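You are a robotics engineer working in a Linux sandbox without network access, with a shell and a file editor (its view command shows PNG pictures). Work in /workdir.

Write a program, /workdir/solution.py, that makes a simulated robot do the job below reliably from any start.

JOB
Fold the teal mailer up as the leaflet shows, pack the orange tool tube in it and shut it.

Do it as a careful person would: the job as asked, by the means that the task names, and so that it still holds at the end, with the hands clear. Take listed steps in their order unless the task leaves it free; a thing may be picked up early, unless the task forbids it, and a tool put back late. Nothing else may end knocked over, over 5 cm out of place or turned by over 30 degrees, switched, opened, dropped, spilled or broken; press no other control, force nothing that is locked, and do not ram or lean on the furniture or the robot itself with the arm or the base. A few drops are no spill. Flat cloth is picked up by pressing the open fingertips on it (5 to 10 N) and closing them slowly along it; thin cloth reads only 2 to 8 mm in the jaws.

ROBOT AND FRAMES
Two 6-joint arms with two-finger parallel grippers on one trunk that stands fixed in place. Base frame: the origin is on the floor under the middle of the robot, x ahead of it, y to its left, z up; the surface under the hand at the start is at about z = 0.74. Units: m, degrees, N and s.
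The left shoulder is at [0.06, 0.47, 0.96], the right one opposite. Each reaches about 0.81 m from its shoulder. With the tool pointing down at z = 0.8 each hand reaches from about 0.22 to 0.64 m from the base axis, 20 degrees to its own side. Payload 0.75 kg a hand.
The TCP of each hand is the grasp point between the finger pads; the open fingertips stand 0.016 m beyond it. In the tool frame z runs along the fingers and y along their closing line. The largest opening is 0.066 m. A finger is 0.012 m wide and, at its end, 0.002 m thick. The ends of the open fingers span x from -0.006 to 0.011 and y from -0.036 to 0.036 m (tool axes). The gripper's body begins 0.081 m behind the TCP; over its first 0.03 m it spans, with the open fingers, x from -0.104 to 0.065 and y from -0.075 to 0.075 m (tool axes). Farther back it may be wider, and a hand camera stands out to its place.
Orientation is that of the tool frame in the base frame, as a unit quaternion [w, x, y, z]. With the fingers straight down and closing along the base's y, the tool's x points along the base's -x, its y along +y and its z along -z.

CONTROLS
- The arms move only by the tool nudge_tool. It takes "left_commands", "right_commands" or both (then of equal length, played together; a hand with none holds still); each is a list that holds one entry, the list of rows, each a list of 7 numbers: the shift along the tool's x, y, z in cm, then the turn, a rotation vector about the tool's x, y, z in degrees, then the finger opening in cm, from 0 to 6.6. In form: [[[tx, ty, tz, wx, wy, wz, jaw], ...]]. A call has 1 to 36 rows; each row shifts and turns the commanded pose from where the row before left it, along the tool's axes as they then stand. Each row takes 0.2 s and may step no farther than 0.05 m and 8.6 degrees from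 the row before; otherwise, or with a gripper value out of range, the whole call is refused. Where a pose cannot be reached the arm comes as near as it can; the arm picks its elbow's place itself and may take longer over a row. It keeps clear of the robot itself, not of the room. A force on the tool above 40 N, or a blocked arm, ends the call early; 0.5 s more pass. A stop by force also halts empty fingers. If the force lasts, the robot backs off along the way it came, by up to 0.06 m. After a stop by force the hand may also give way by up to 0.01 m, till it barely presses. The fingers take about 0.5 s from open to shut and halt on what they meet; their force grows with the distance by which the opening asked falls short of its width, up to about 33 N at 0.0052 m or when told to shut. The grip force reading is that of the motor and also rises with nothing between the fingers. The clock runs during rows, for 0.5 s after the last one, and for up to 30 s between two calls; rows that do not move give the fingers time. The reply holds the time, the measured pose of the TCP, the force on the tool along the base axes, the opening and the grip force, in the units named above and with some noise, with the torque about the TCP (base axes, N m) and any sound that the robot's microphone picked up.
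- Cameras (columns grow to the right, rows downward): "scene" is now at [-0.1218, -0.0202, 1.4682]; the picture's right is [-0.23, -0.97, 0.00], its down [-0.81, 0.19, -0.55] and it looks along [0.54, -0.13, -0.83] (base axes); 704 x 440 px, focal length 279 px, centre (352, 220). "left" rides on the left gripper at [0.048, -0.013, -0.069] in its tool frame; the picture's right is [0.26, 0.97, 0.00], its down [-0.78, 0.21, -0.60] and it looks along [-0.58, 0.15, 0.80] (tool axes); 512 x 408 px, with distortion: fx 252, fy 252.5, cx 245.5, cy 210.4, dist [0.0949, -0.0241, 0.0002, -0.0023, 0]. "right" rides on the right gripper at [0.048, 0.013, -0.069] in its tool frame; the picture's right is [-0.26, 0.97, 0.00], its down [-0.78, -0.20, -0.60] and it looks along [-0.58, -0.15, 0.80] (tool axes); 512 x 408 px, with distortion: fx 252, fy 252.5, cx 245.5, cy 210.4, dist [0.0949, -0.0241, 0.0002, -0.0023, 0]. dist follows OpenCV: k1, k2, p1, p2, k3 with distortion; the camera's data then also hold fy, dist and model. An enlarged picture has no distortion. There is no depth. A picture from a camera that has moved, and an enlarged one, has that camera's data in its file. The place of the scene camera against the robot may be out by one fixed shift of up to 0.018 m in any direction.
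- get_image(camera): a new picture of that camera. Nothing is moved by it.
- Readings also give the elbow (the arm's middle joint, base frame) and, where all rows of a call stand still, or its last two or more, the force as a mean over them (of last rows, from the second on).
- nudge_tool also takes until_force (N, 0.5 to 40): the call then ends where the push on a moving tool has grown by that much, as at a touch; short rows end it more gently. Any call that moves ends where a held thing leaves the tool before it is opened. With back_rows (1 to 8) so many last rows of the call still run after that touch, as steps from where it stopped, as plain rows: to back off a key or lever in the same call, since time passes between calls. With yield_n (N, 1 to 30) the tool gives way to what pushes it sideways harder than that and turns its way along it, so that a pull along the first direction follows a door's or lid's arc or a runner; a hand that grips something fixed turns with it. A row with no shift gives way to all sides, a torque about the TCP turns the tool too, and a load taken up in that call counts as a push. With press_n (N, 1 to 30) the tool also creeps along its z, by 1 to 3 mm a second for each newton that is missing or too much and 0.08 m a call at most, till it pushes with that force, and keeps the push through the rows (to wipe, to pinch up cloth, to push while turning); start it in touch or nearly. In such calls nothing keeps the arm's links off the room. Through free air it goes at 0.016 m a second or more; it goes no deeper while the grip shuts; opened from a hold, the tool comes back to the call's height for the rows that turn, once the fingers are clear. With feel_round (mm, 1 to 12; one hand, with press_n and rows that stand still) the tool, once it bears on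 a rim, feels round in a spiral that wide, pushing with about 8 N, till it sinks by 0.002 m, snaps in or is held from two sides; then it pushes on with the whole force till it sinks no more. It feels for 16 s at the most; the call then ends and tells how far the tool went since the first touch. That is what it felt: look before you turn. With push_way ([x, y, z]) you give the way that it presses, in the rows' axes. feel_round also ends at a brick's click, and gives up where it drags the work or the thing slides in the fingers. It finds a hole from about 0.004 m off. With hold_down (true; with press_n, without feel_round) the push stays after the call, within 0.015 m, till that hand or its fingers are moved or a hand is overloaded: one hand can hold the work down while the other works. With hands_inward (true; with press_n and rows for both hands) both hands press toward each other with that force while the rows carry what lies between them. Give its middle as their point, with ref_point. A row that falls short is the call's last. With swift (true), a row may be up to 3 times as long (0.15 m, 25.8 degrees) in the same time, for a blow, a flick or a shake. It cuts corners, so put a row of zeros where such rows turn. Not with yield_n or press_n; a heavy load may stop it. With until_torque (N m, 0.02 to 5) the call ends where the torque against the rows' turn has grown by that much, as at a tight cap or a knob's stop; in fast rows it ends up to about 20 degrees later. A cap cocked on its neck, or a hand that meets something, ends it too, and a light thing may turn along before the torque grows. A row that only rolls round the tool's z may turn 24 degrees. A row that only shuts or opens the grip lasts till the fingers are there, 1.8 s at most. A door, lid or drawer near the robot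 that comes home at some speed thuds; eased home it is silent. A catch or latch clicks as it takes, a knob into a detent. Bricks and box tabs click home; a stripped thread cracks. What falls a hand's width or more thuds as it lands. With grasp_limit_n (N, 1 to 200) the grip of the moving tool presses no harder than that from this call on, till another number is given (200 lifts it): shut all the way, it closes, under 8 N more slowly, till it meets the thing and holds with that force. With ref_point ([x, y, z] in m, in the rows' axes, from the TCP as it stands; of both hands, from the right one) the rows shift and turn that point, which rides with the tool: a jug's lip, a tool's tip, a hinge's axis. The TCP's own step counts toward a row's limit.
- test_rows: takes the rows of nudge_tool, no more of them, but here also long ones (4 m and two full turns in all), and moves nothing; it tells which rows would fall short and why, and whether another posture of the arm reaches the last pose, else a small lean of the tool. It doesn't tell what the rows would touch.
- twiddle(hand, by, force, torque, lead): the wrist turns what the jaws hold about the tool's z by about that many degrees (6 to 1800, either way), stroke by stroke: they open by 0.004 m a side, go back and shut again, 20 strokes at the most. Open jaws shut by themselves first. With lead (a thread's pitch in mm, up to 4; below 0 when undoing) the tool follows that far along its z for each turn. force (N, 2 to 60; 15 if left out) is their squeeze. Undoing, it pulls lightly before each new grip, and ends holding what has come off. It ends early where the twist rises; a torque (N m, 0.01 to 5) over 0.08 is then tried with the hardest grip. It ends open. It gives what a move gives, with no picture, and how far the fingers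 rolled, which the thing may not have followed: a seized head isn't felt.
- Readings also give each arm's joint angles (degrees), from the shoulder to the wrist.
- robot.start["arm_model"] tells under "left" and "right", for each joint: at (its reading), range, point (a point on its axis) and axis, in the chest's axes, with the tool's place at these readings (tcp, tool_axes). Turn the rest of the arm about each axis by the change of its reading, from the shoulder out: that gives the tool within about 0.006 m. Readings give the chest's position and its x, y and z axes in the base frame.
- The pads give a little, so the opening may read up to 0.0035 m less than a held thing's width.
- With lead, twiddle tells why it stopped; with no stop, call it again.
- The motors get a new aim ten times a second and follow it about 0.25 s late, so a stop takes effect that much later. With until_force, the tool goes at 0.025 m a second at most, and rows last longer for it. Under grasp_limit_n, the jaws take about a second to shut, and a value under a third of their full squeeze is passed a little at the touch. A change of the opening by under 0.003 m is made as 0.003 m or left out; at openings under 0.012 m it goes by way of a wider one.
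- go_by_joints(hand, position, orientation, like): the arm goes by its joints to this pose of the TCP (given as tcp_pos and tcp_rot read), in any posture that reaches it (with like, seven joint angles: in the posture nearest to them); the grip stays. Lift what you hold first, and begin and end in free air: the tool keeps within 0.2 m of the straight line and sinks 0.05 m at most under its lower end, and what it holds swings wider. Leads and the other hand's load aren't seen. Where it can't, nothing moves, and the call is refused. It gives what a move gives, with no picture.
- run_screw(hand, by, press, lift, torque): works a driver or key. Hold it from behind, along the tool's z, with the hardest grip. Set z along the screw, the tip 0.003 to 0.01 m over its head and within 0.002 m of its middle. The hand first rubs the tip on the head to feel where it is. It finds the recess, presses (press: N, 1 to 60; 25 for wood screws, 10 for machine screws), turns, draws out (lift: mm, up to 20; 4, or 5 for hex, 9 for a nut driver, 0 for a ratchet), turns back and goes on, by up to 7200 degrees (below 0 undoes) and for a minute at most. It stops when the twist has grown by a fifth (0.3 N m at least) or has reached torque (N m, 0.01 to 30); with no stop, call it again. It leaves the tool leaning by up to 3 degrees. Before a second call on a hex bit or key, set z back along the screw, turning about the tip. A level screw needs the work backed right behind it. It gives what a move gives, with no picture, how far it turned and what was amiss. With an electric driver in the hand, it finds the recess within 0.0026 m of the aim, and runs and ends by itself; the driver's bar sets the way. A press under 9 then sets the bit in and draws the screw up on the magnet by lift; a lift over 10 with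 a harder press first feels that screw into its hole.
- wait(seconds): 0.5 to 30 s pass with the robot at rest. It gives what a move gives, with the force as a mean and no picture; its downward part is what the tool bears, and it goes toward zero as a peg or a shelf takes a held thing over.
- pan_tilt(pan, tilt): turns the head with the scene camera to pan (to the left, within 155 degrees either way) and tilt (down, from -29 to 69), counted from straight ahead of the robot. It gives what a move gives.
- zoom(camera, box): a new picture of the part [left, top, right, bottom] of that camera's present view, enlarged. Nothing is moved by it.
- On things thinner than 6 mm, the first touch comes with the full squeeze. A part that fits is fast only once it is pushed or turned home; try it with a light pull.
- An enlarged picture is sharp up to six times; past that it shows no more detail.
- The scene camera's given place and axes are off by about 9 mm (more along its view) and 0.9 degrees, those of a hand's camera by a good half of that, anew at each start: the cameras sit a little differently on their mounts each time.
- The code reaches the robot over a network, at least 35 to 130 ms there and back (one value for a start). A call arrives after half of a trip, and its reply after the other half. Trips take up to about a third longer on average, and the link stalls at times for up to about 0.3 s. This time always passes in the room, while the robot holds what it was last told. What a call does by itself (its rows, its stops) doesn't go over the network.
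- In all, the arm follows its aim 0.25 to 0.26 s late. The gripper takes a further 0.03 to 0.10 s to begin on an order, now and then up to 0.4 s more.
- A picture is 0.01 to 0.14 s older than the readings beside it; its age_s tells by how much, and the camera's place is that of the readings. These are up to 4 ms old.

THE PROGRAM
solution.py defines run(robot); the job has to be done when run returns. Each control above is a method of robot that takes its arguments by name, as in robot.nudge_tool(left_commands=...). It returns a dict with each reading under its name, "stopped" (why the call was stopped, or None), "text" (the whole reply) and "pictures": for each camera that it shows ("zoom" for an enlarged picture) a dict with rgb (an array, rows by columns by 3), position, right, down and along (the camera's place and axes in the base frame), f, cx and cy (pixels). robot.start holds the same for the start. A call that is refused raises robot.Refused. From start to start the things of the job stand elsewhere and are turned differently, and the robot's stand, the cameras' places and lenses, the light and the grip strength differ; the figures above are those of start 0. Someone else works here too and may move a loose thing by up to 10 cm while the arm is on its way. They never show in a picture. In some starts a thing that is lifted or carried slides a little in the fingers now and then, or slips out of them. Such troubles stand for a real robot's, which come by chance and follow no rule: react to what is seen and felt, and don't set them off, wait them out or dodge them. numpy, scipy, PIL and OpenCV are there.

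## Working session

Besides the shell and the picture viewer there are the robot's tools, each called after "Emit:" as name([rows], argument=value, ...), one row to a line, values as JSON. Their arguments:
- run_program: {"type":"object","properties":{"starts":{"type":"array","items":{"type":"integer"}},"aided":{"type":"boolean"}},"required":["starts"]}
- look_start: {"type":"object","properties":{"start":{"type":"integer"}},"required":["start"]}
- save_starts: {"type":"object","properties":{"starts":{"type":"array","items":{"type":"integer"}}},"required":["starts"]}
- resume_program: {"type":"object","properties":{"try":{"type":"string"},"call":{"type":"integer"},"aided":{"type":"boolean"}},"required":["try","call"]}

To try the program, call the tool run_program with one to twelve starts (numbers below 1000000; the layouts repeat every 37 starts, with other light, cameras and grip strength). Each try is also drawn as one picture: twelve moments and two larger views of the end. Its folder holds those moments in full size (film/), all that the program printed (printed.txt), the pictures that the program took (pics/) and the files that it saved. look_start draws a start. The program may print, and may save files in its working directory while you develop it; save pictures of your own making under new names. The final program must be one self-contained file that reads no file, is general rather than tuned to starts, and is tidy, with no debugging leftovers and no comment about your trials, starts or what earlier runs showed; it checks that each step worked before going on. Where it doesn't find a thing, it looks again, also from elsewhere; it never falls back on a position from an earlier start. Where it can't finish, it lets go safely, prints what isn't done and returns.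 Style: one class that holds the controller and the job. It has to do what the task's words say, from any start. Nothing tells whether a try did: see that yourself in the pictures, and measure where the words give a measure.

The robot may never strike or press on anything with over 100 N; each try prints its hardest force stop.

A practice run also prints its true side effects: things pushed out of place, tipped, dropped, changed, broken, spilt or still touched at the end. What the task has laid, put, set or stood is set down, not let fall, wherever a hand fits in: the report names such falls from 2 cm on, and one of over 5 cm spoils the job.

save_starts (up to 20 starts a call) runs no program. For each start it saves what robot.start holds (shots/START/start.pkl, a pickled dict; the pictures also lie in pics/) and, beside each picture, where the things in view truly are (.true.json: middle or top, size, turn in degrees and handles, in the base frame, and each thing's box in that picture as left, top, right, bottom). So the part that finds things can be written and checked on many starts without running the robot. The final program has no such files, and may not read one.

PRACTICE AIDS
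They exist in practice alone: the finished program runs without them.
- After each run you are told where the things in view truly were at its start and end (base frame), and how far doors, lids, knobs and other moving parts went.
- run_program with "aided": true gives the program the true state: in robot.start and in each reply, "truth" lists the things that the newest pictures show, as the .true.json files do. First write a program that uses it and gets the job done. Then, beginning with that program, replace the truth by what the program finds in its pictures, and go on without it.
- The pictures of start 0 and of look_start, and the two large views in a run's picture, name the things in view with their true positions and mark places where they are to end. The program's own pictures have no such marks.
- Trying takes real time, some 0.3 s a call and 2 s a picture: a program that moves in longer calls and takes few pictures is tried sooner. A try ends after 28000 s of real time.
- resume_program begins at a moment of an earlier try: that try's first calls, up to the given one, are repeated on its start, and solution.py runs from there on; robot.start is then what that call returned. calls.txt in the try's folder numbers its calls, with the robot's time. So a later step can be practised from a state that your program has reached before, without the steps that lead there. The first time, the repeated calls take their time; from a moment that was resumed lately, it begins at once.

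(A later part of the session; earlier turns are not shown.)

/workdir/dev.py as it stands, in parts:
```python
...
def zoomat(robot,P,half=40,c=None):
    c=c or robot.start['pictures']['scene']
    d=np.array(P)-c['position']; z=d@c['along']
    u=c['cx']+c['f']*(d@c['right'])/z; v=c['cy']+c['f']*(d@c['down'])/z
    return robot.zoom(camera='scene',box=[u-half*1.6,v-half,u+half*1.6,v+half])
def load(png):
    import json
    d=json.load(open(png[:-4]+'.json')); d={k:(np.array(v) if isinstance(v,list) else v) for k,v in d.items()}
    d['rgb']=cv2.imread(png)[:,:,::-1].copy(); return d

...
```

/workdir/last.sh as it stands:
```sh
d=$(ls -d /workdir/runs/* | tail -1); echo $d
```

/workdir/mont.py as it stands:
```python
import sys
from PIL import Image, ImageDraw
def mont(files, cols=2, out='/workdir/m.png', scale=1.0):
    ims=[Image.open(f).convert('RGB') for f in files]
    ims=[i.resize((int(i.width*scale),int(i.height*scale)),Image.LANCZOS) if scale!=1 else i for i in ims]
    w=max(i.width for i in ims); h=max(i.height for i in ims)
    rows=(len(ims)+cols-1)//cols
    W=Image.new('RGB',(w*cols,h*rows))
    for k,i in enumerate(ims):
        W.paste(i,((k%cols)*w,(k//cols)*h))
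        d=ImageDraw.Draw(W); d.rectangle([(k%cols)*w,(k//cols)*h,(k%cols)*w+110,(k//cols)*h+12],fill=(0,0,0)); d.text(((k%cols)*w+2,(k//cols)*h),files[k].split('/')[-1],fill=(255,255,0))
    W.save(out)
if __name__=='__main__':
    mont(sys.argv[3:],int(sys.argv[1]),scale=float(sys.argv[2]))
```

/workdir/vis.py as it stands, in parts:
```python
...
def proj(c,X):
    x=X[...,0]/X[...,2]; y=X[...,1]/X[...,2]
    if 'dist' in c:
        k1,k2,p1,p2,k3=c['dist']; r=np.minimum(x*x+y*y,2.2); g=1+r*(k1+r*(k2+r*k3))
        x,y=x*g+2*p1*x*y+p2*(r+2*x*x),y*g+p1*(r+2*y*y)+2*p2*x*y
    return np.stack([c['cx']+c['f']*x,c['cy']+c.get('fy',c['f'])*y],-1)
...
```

Emit:
run_program(starts=[18], aided=true)

```text
start 18: the program ran to its end; ended at 26 s after 18 calls; force stops 1, the hardest at 43 N; side effects: mailer is still touched; picture: runs/009_start18/film.png
truly, at the start (base frame, m): teal mailer middle [0.322, -0.048, 0.741], turned -89.0 degrees; orange tool tube middle [0.538, 0.152, 0.753], turned -7.0 degrees; teal mailer inside top [0.326, -0.048, 0.743], turned -89.0 degrees; teal mailer right back ear middle [0.406, -0.161, 0.741], turned to 0.0 degrees (shut 90.0, open 0.0); teal mailer right wall top middle [0.325, -0.198, 0.741], turned to 0.0 degrees (shut 90.0, open 0.0); teal mailer right outer wall middle [0.325, -0.168, 0.741], turned to -0.0 degrees (shut 90.0, open 0.0); teal mailer right inner wall middle [0.326, -0.228, 0.741], turned to 0.0 degrees (shut 90.0, open 0.0); teal mailer left wall top middle [0.319, 0.101, 0.741], turned to 0.0 degrees (shut 90.0, open 0.0); teal mailer left inner wall middle [0.319, 0.131, 0.741], turned to 0.0 degrees (shut 90.0, open 0.0); teal mailer left outer wall middle [0.32, 0.072, 0.741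], turned to -0.0 degrees (shut 90.0, open 0.0); teal mailer right lid wing middle [0.49, -0.146, 0.741], turned to 0.0 degrees (shut 90.0, open 0.0); teal mailer right front ear middle [0.243, -0.165, 0.741], turned to -0.0 degrees (shut 90.0, open 0.0); teal mailer left back ear middle [0.402, 0.068, 0.741], turned to 0.0 degrees (shut 90.0, open 0.0); teal mailer back wall middle [0.406, -0.047, 0.741], turned to -0.0 degrees (shut 90.0, open 0.0); teal mailer left front ear middle [0.238, 0.065, 0.741], turned to -0.0 degrees (shut 90.0, open 0.0); teal mailer lid middle [0.487, -0.045, 0.741], turned to -0.0 degrees (shut 90.0, open 0.0)
truly, at the end (base frame, m): teal mailer middle [0.326, -0.036, 0.741], turned -89.0 degrees; orange tool tube middle [0.538, 0.152, 0.753], turned -7.0 degrees; teal mailer inside top [0.33, -0.036, 0.743], turned -89.0 degrees; teal mailer left outer wall middle [0.323, 0.084, 0.742], turned to 0.1 degrees (shut 90.0, open 0.0); teal mailer right inner wall middle [0.33, -0.212, 0.754], turned to 28.5 degrees (shut 90.0, open 0.0); teal mailer left wall top middle [0.323, 0.114, 0.742], turned to -0.0 degrees (shut 90.0, open 0.0); teal mailer right wall top middle [0.329, -0.186, 0.742], turned to 0.2 degrees (shut 90.0, open 0.0); teal mailer left back ear middle [0.405, 0.081, 0.742], turned to 0.2 degrees (shut 90.0, open 0.0); teal mailer right outer wall middle [0.329, -0.156, 0.742], turned to 0.0 degrees (shut 90.0, open 0.0); teal mailer back wall middle [0.409, -0.034, 0.742], turned to 0.0 degrees (shut 90.0, open 0.0); teal mailer left front ear middle [0.242, 0.077, 0.742], turned to 0.2 degrees (shut 90.0, open 0.0); teal mailer front wall middle [0.243, -0.038, 0.742], turned to 0.1 degrees (shut 90.0, open 0.0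); teal mailer left inner wall middle [0.322, 0.143, 0.742], turned to -0.0 degrees (shut 90.0, open 0.0); teal mailer right front ear middle [0.247, -0.152, 0.742], turned to 0.0 degrees (shut 90.0, open 0.0); teal mailer right back ear middle [0.41, -0.148, 0.742], turned to 0.0 degrees (shut 90.0, open 0.0); teal mailer left lid wing middle [0.489, 0.069, 0.742], turned to 0.0 degrees (shut 90.0, open 0.0)
truly, parts that move: teal mailer right back ear turns from 90 (shut) to 0 (open) degrees: 0 at the start, 0 to 0 on the way, 0 at the end; teal mailer right wall top turns from 90 (shut) to 0 (open) degrees: 0 at the start, -0.3 to 14.9 on the way, 0.2 at the end; teal mailer right outer wall turns from 90 (shut) to 0 (open) degrees: -0 at the start, -0 to 0.2 on the way, 0 at the end; teal mailer right inner wall turns from 90 (shut) to 0 (open) degrees: 0 at the start, 0 to 54.5 on the way, 28.5 at the end; teal mailer left wall top turns from 90 (shut) to 0 (open) degrees: 0 at the start, 0 to 0 on the way, -0 at the end; teal mailer left inner wall turns from 90 (shut) to 0 (open) degrees: 0 at the start, 0 to 0 on the way, -0 at the end; teal mailer left outer wall turns from 90 (shut) to 0 (open) degrees: -0 at the start, -0 to 0.4 on the way, 0.1 at the end; teal mailer right lid wing turns from 90 (shut) to 0 (open) degrees: 0 at the start, 0 to 0 on the way, 0 at the end
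down |  | M [ 1. -1.  1.] -89.0 0 | l:[ 0.8 60.9  3.2] F[ 0.6  2.9 18.2] r:[  -0.2 -187.7   39.8] F[-2.  -1.   1.6]
lift | riw=9 rwt=9 | M [0. 0. 1.] -89.0 0 | l:[-0.2 62.   3.2] F[ 0.4  1.5 16.2] r:[   0.6 -179.    41.2] F[ 1.3 -9.  -2.5]
rel |  | M [0. 0. 1.] -89.0 0 | l:[-0.2 61.9  3.3] F[ 0.2  0.6 16.3] r:[  -0.8 -189.3   43.9] F[ 3.   0.3 -3.4]
lift | riw=21 rwt=15 | M [0. 0. 1.] -89.0 0 | l:[-0.2 62.2  3.2] F[ 0.8  2.1 15.3] r:[   2.3 -171.8   54.9] F[-2.3 -9.1  1.3]
rel | riw=6 | M [0. 0. 1.] -89.0 0 | l:[-0.2 62.1  3.4] F[ 1.3  1.9 14.8] r:[   0.5 -188.8   56.1] F[ 2.9  1.7 -3.3]
30 | riw=54 rwt=12 | M [2. 3. 1.] -88.0 0 | l:[ 0.7 64.7  3.1] F[-0.   5.4 19.1] r:[   2.6 -149.3   71.4] F[ 1.3 -3.8 -0.3]
STOP stopped in row 5 (right hand): the force on the tool passed its limit at 43 N (the readings are from after the stop); the commanded pose is now the measured one
rel | riw=40 rwt=2 | M [3. 7. 1.] -87.0 0 | l:[ 2.1 65.7  3.7] F[-0.2  1.6  3. ] r:[   7.2 -163.3   57.7] F[ 2.5 -2.4 -0.3]
45 | riw=28 | M [ 3. 13.  1.] -89.0 0 | l:[ 2.8 66.1  4. ] F[-0.4 -0.4  0.4] r:[  -2.3 -124.6   84.6] F[-0.4 -0.9 -2.7]
SAVE a 26.1
```

```bash
cd /workdir; d=$(sh last.sh); python3 mont.py 4 0.7 $(ls $d/pics/*zoom.png | tail -12)
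```

```text
(no output)
```

View /workdir/m.png

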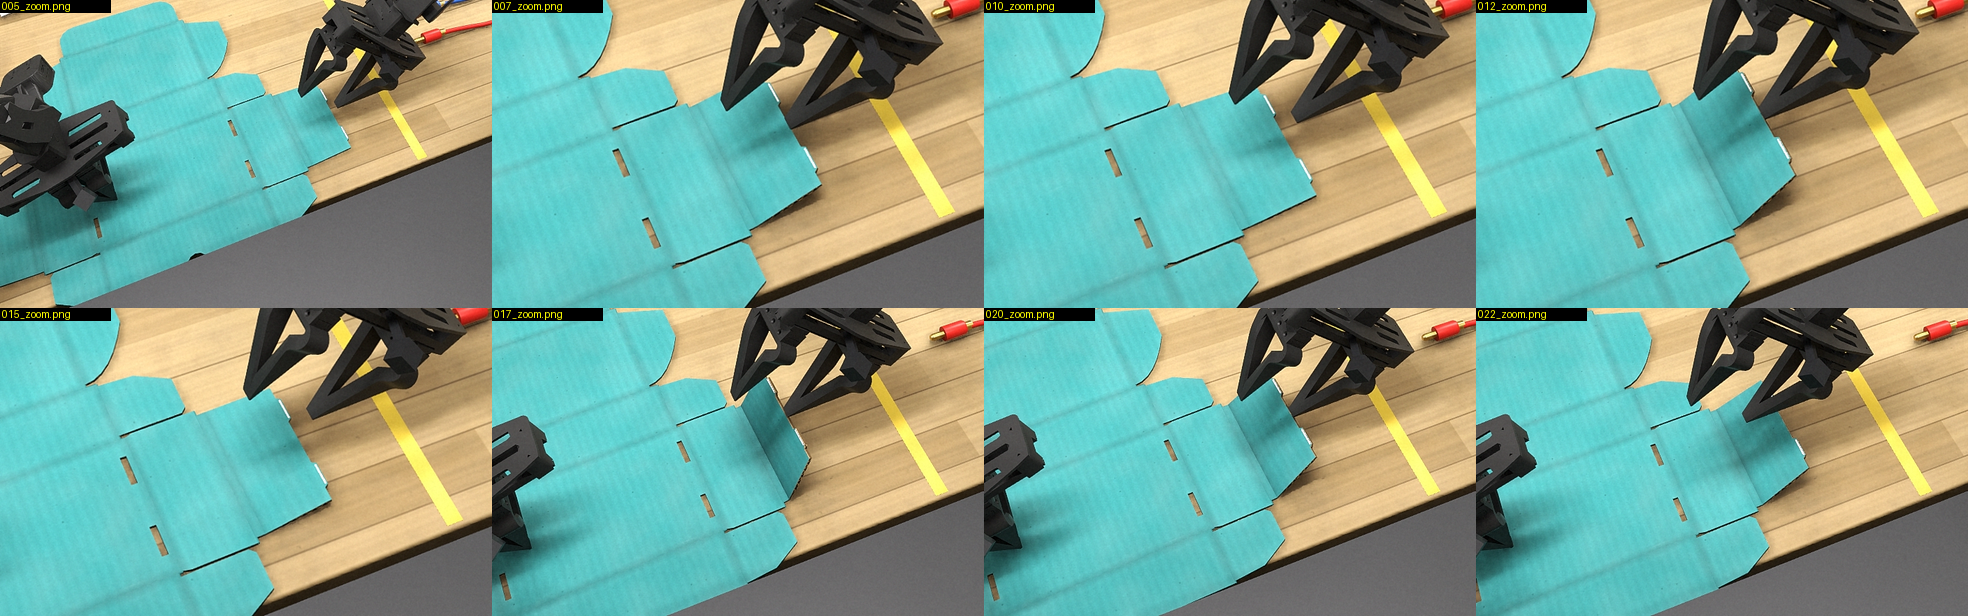

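```bash
cd /workdir
cat > t6.py <<'EOF'
from dev import *
import json
ims=[]
for s in range(20):
    c=load(f'shots/{s}/pics/000_scene.png'); k=420
    yy,xx=np.meshgrid(np.arange(0.55,-0.6,-1/k),np.arange(0.85,0.05,-1/k))
    X=np.stack([xx,yy,xx*0+0.74],-1); d=X-c['position']; z=d@c['along']
    im=cv2.remap(c['rgb'],(c['cx']+c['f']*(d@c['right'])/z-.5).astype('f4'),(c['cy']+c['f']*(d@c['down'])/z-.5).astype('f4'),cv2.INTER_LINEAR)
    for g in np.arange(0.1,0.85,0.1): cv2.line(im,(0,int((0.85-g)*k)),(2000,int((0.85-g)*k)),(255,0,0) if abs(g-0.5)<1e-6 else (0,0,255),1)
    for g in np.arange(-0.4,0.5,0.2): cv2.line(im,(int((0.55-g)*k),0),(int((0.55-g)*k),2000),(255,0,0) if abs(g)<1e-6 else (0,0,255),1)
    cv2.putText(im,str(s),(5,320),0,0.9,(255,255,0),2); ims.append(im)
cv2.imwrite('m.png',np.vstack([np.hstack(ims[4*i:4*i+4]) for i in range(5)])[:,:,::-1])
EOF
python3 t6.py
```

```text
(no output)
```

View /workdir/m.png

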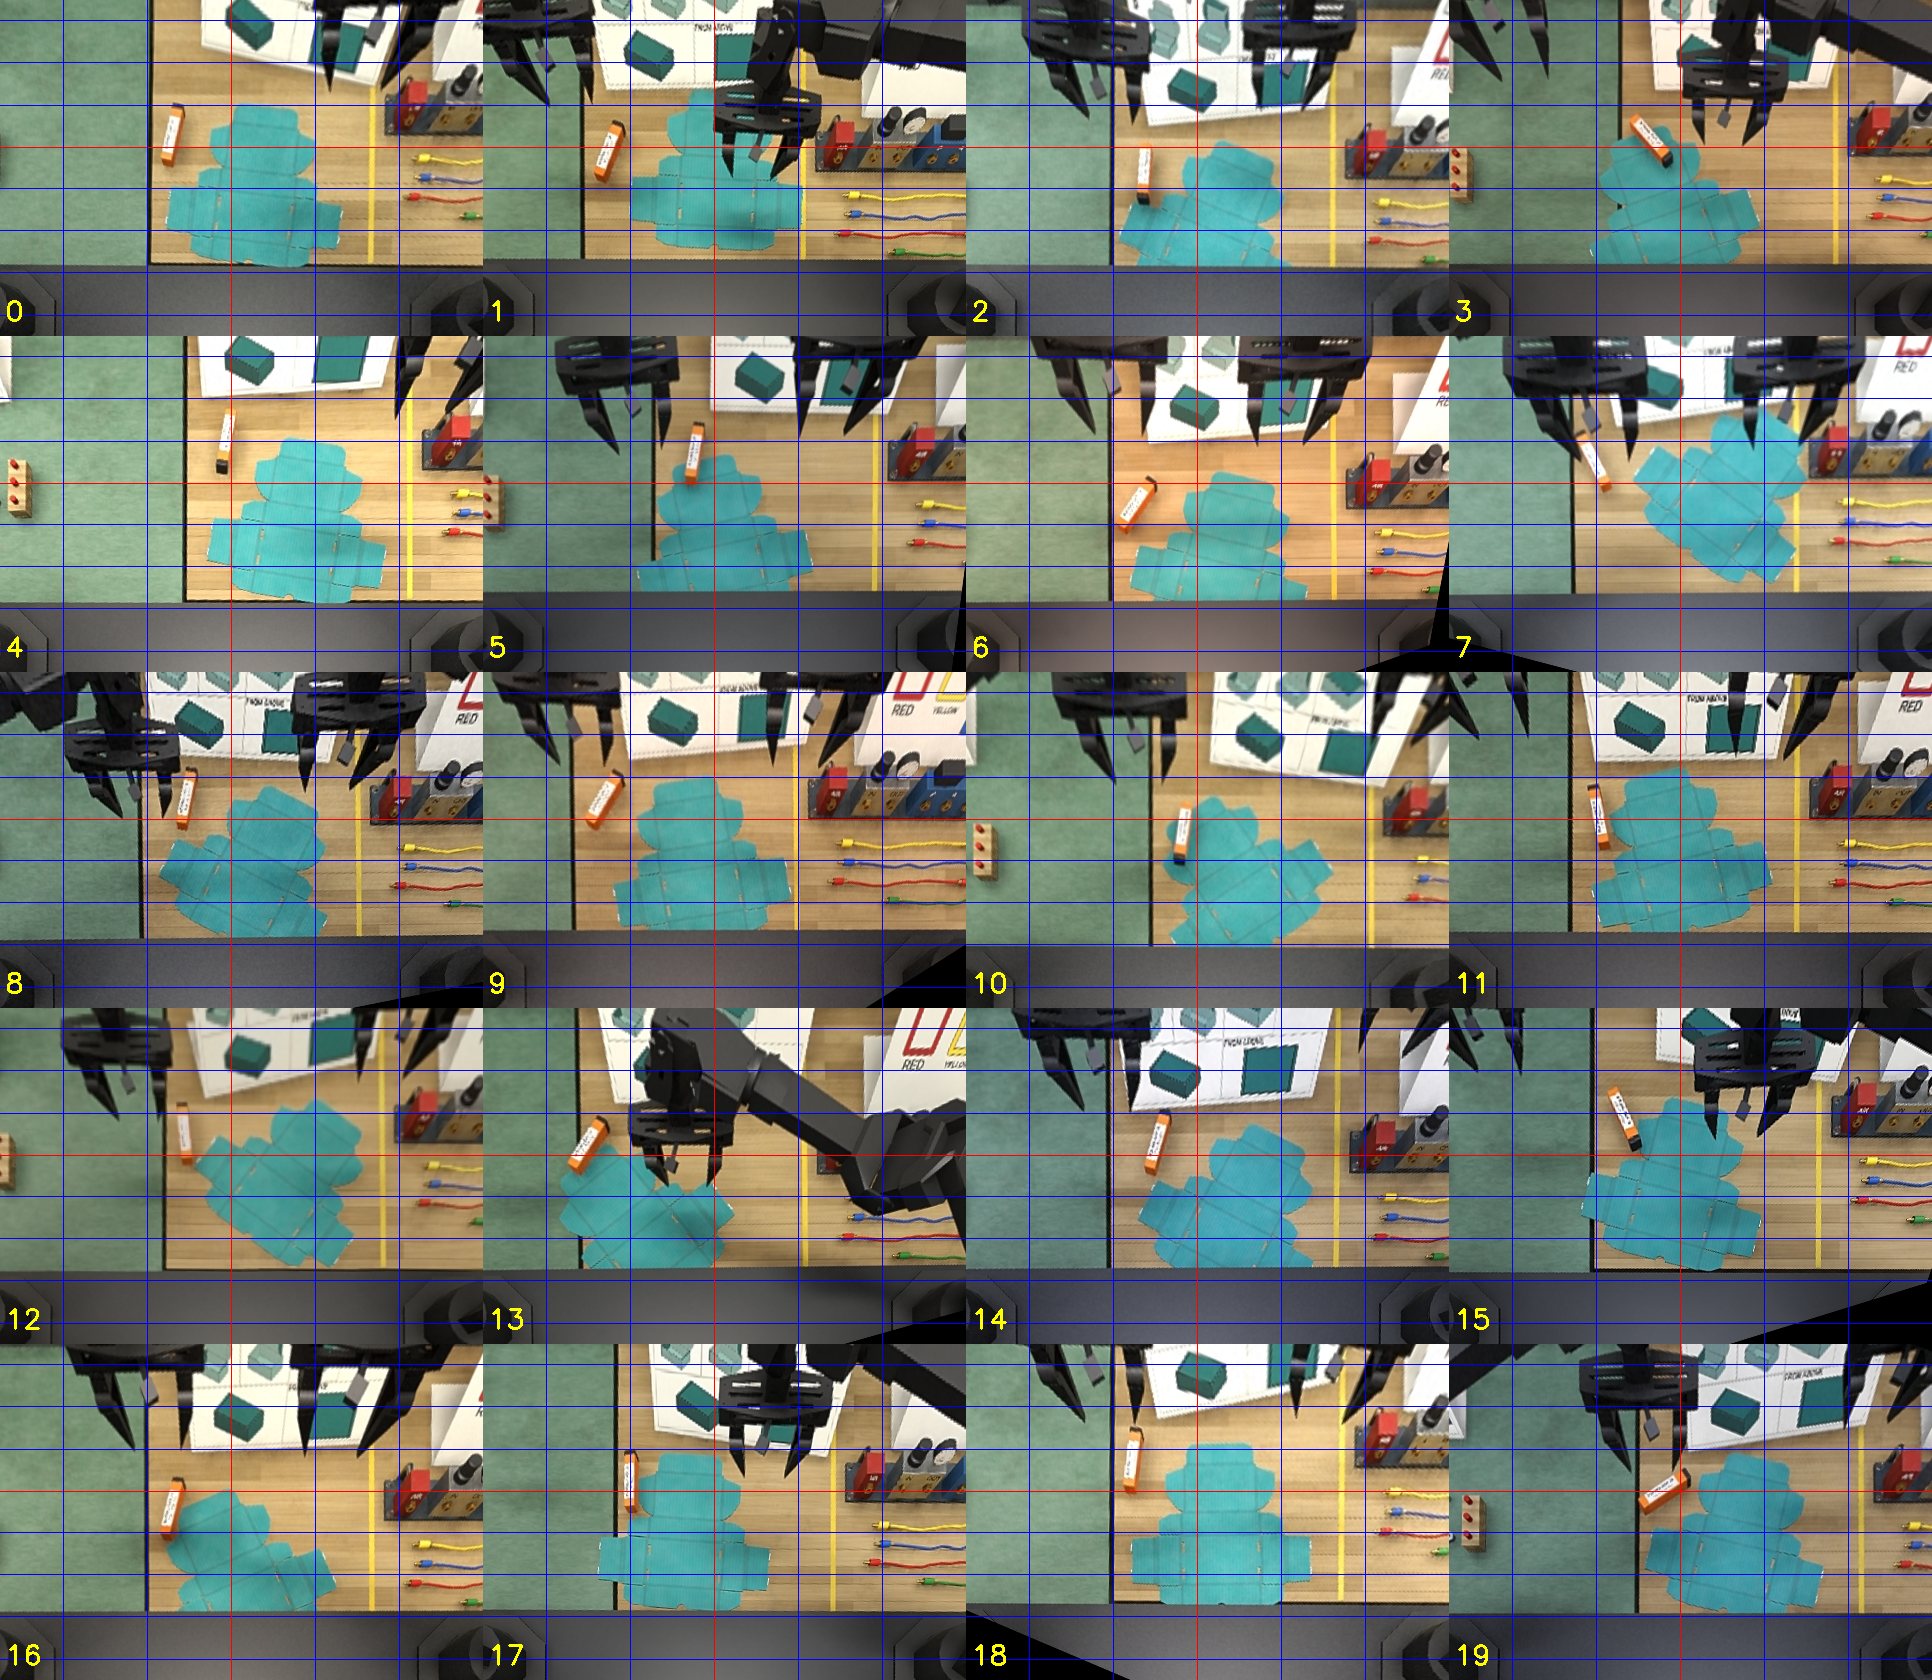

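```bash
cd /workdir
cat > t7.py <<'EOF'
from dev import *; from vis import *
out=pickle.load(open('cal.pkl','rb')); log,st=pickle.load(open('runs/006_start1/log.pkl','rb'))
D=out[1]; cs=[e[1]['pictures'][e[0]] for e in log[1:]]
sc=[]
for i,(d,c) in enumerate(zip(D,cs)):
    X=(np.array([[0.2,y,0.8] for y in np.linspace(-0.3,0.3,30)])-d['pw'])@d['Rw']; u=proj(c,X)
    sc.append(((X[:,2]>0.03)&(u[:,0]>20)&(u[:,0]<490)&(u[:,1]>20)&(u[:,1]<300)).sum())
ims=[]
for i in np.argsort(sc)[::-1][:4]:
    d,c=D[i],cs[i]; im=cv2.resize((255*(c['rgb']/255)**0.6).astype('u1'),None,fx=1.5,fy=1.5)
    for (x,z),col in zip(((0.214,0.77),(0.2,0.8),(0.186,0.833),(0.148,0.912)),((255,0,0),(0,255,0),(0,0,255),(255,255,0))):
        X=(np.array([[x,y,z] for y in np.linspace(-0.4,0.4,60)])-d['pw'])@d['Rw']
        for u in proj(c,X[X[:,2]>0.03])*1.5:
            if abs(u).max()<3000: cv2.circle(im,(int(u[0]),int(u[1])),2,col,-1)
    ims.append(im)
cv2.imwrite('m.png',np.vstack([np.hstack(ims[:2]),np.hstack(ims[2:])])[:,:,::-1])
EOF
python3 t7.py
```

```text
(no output)
```

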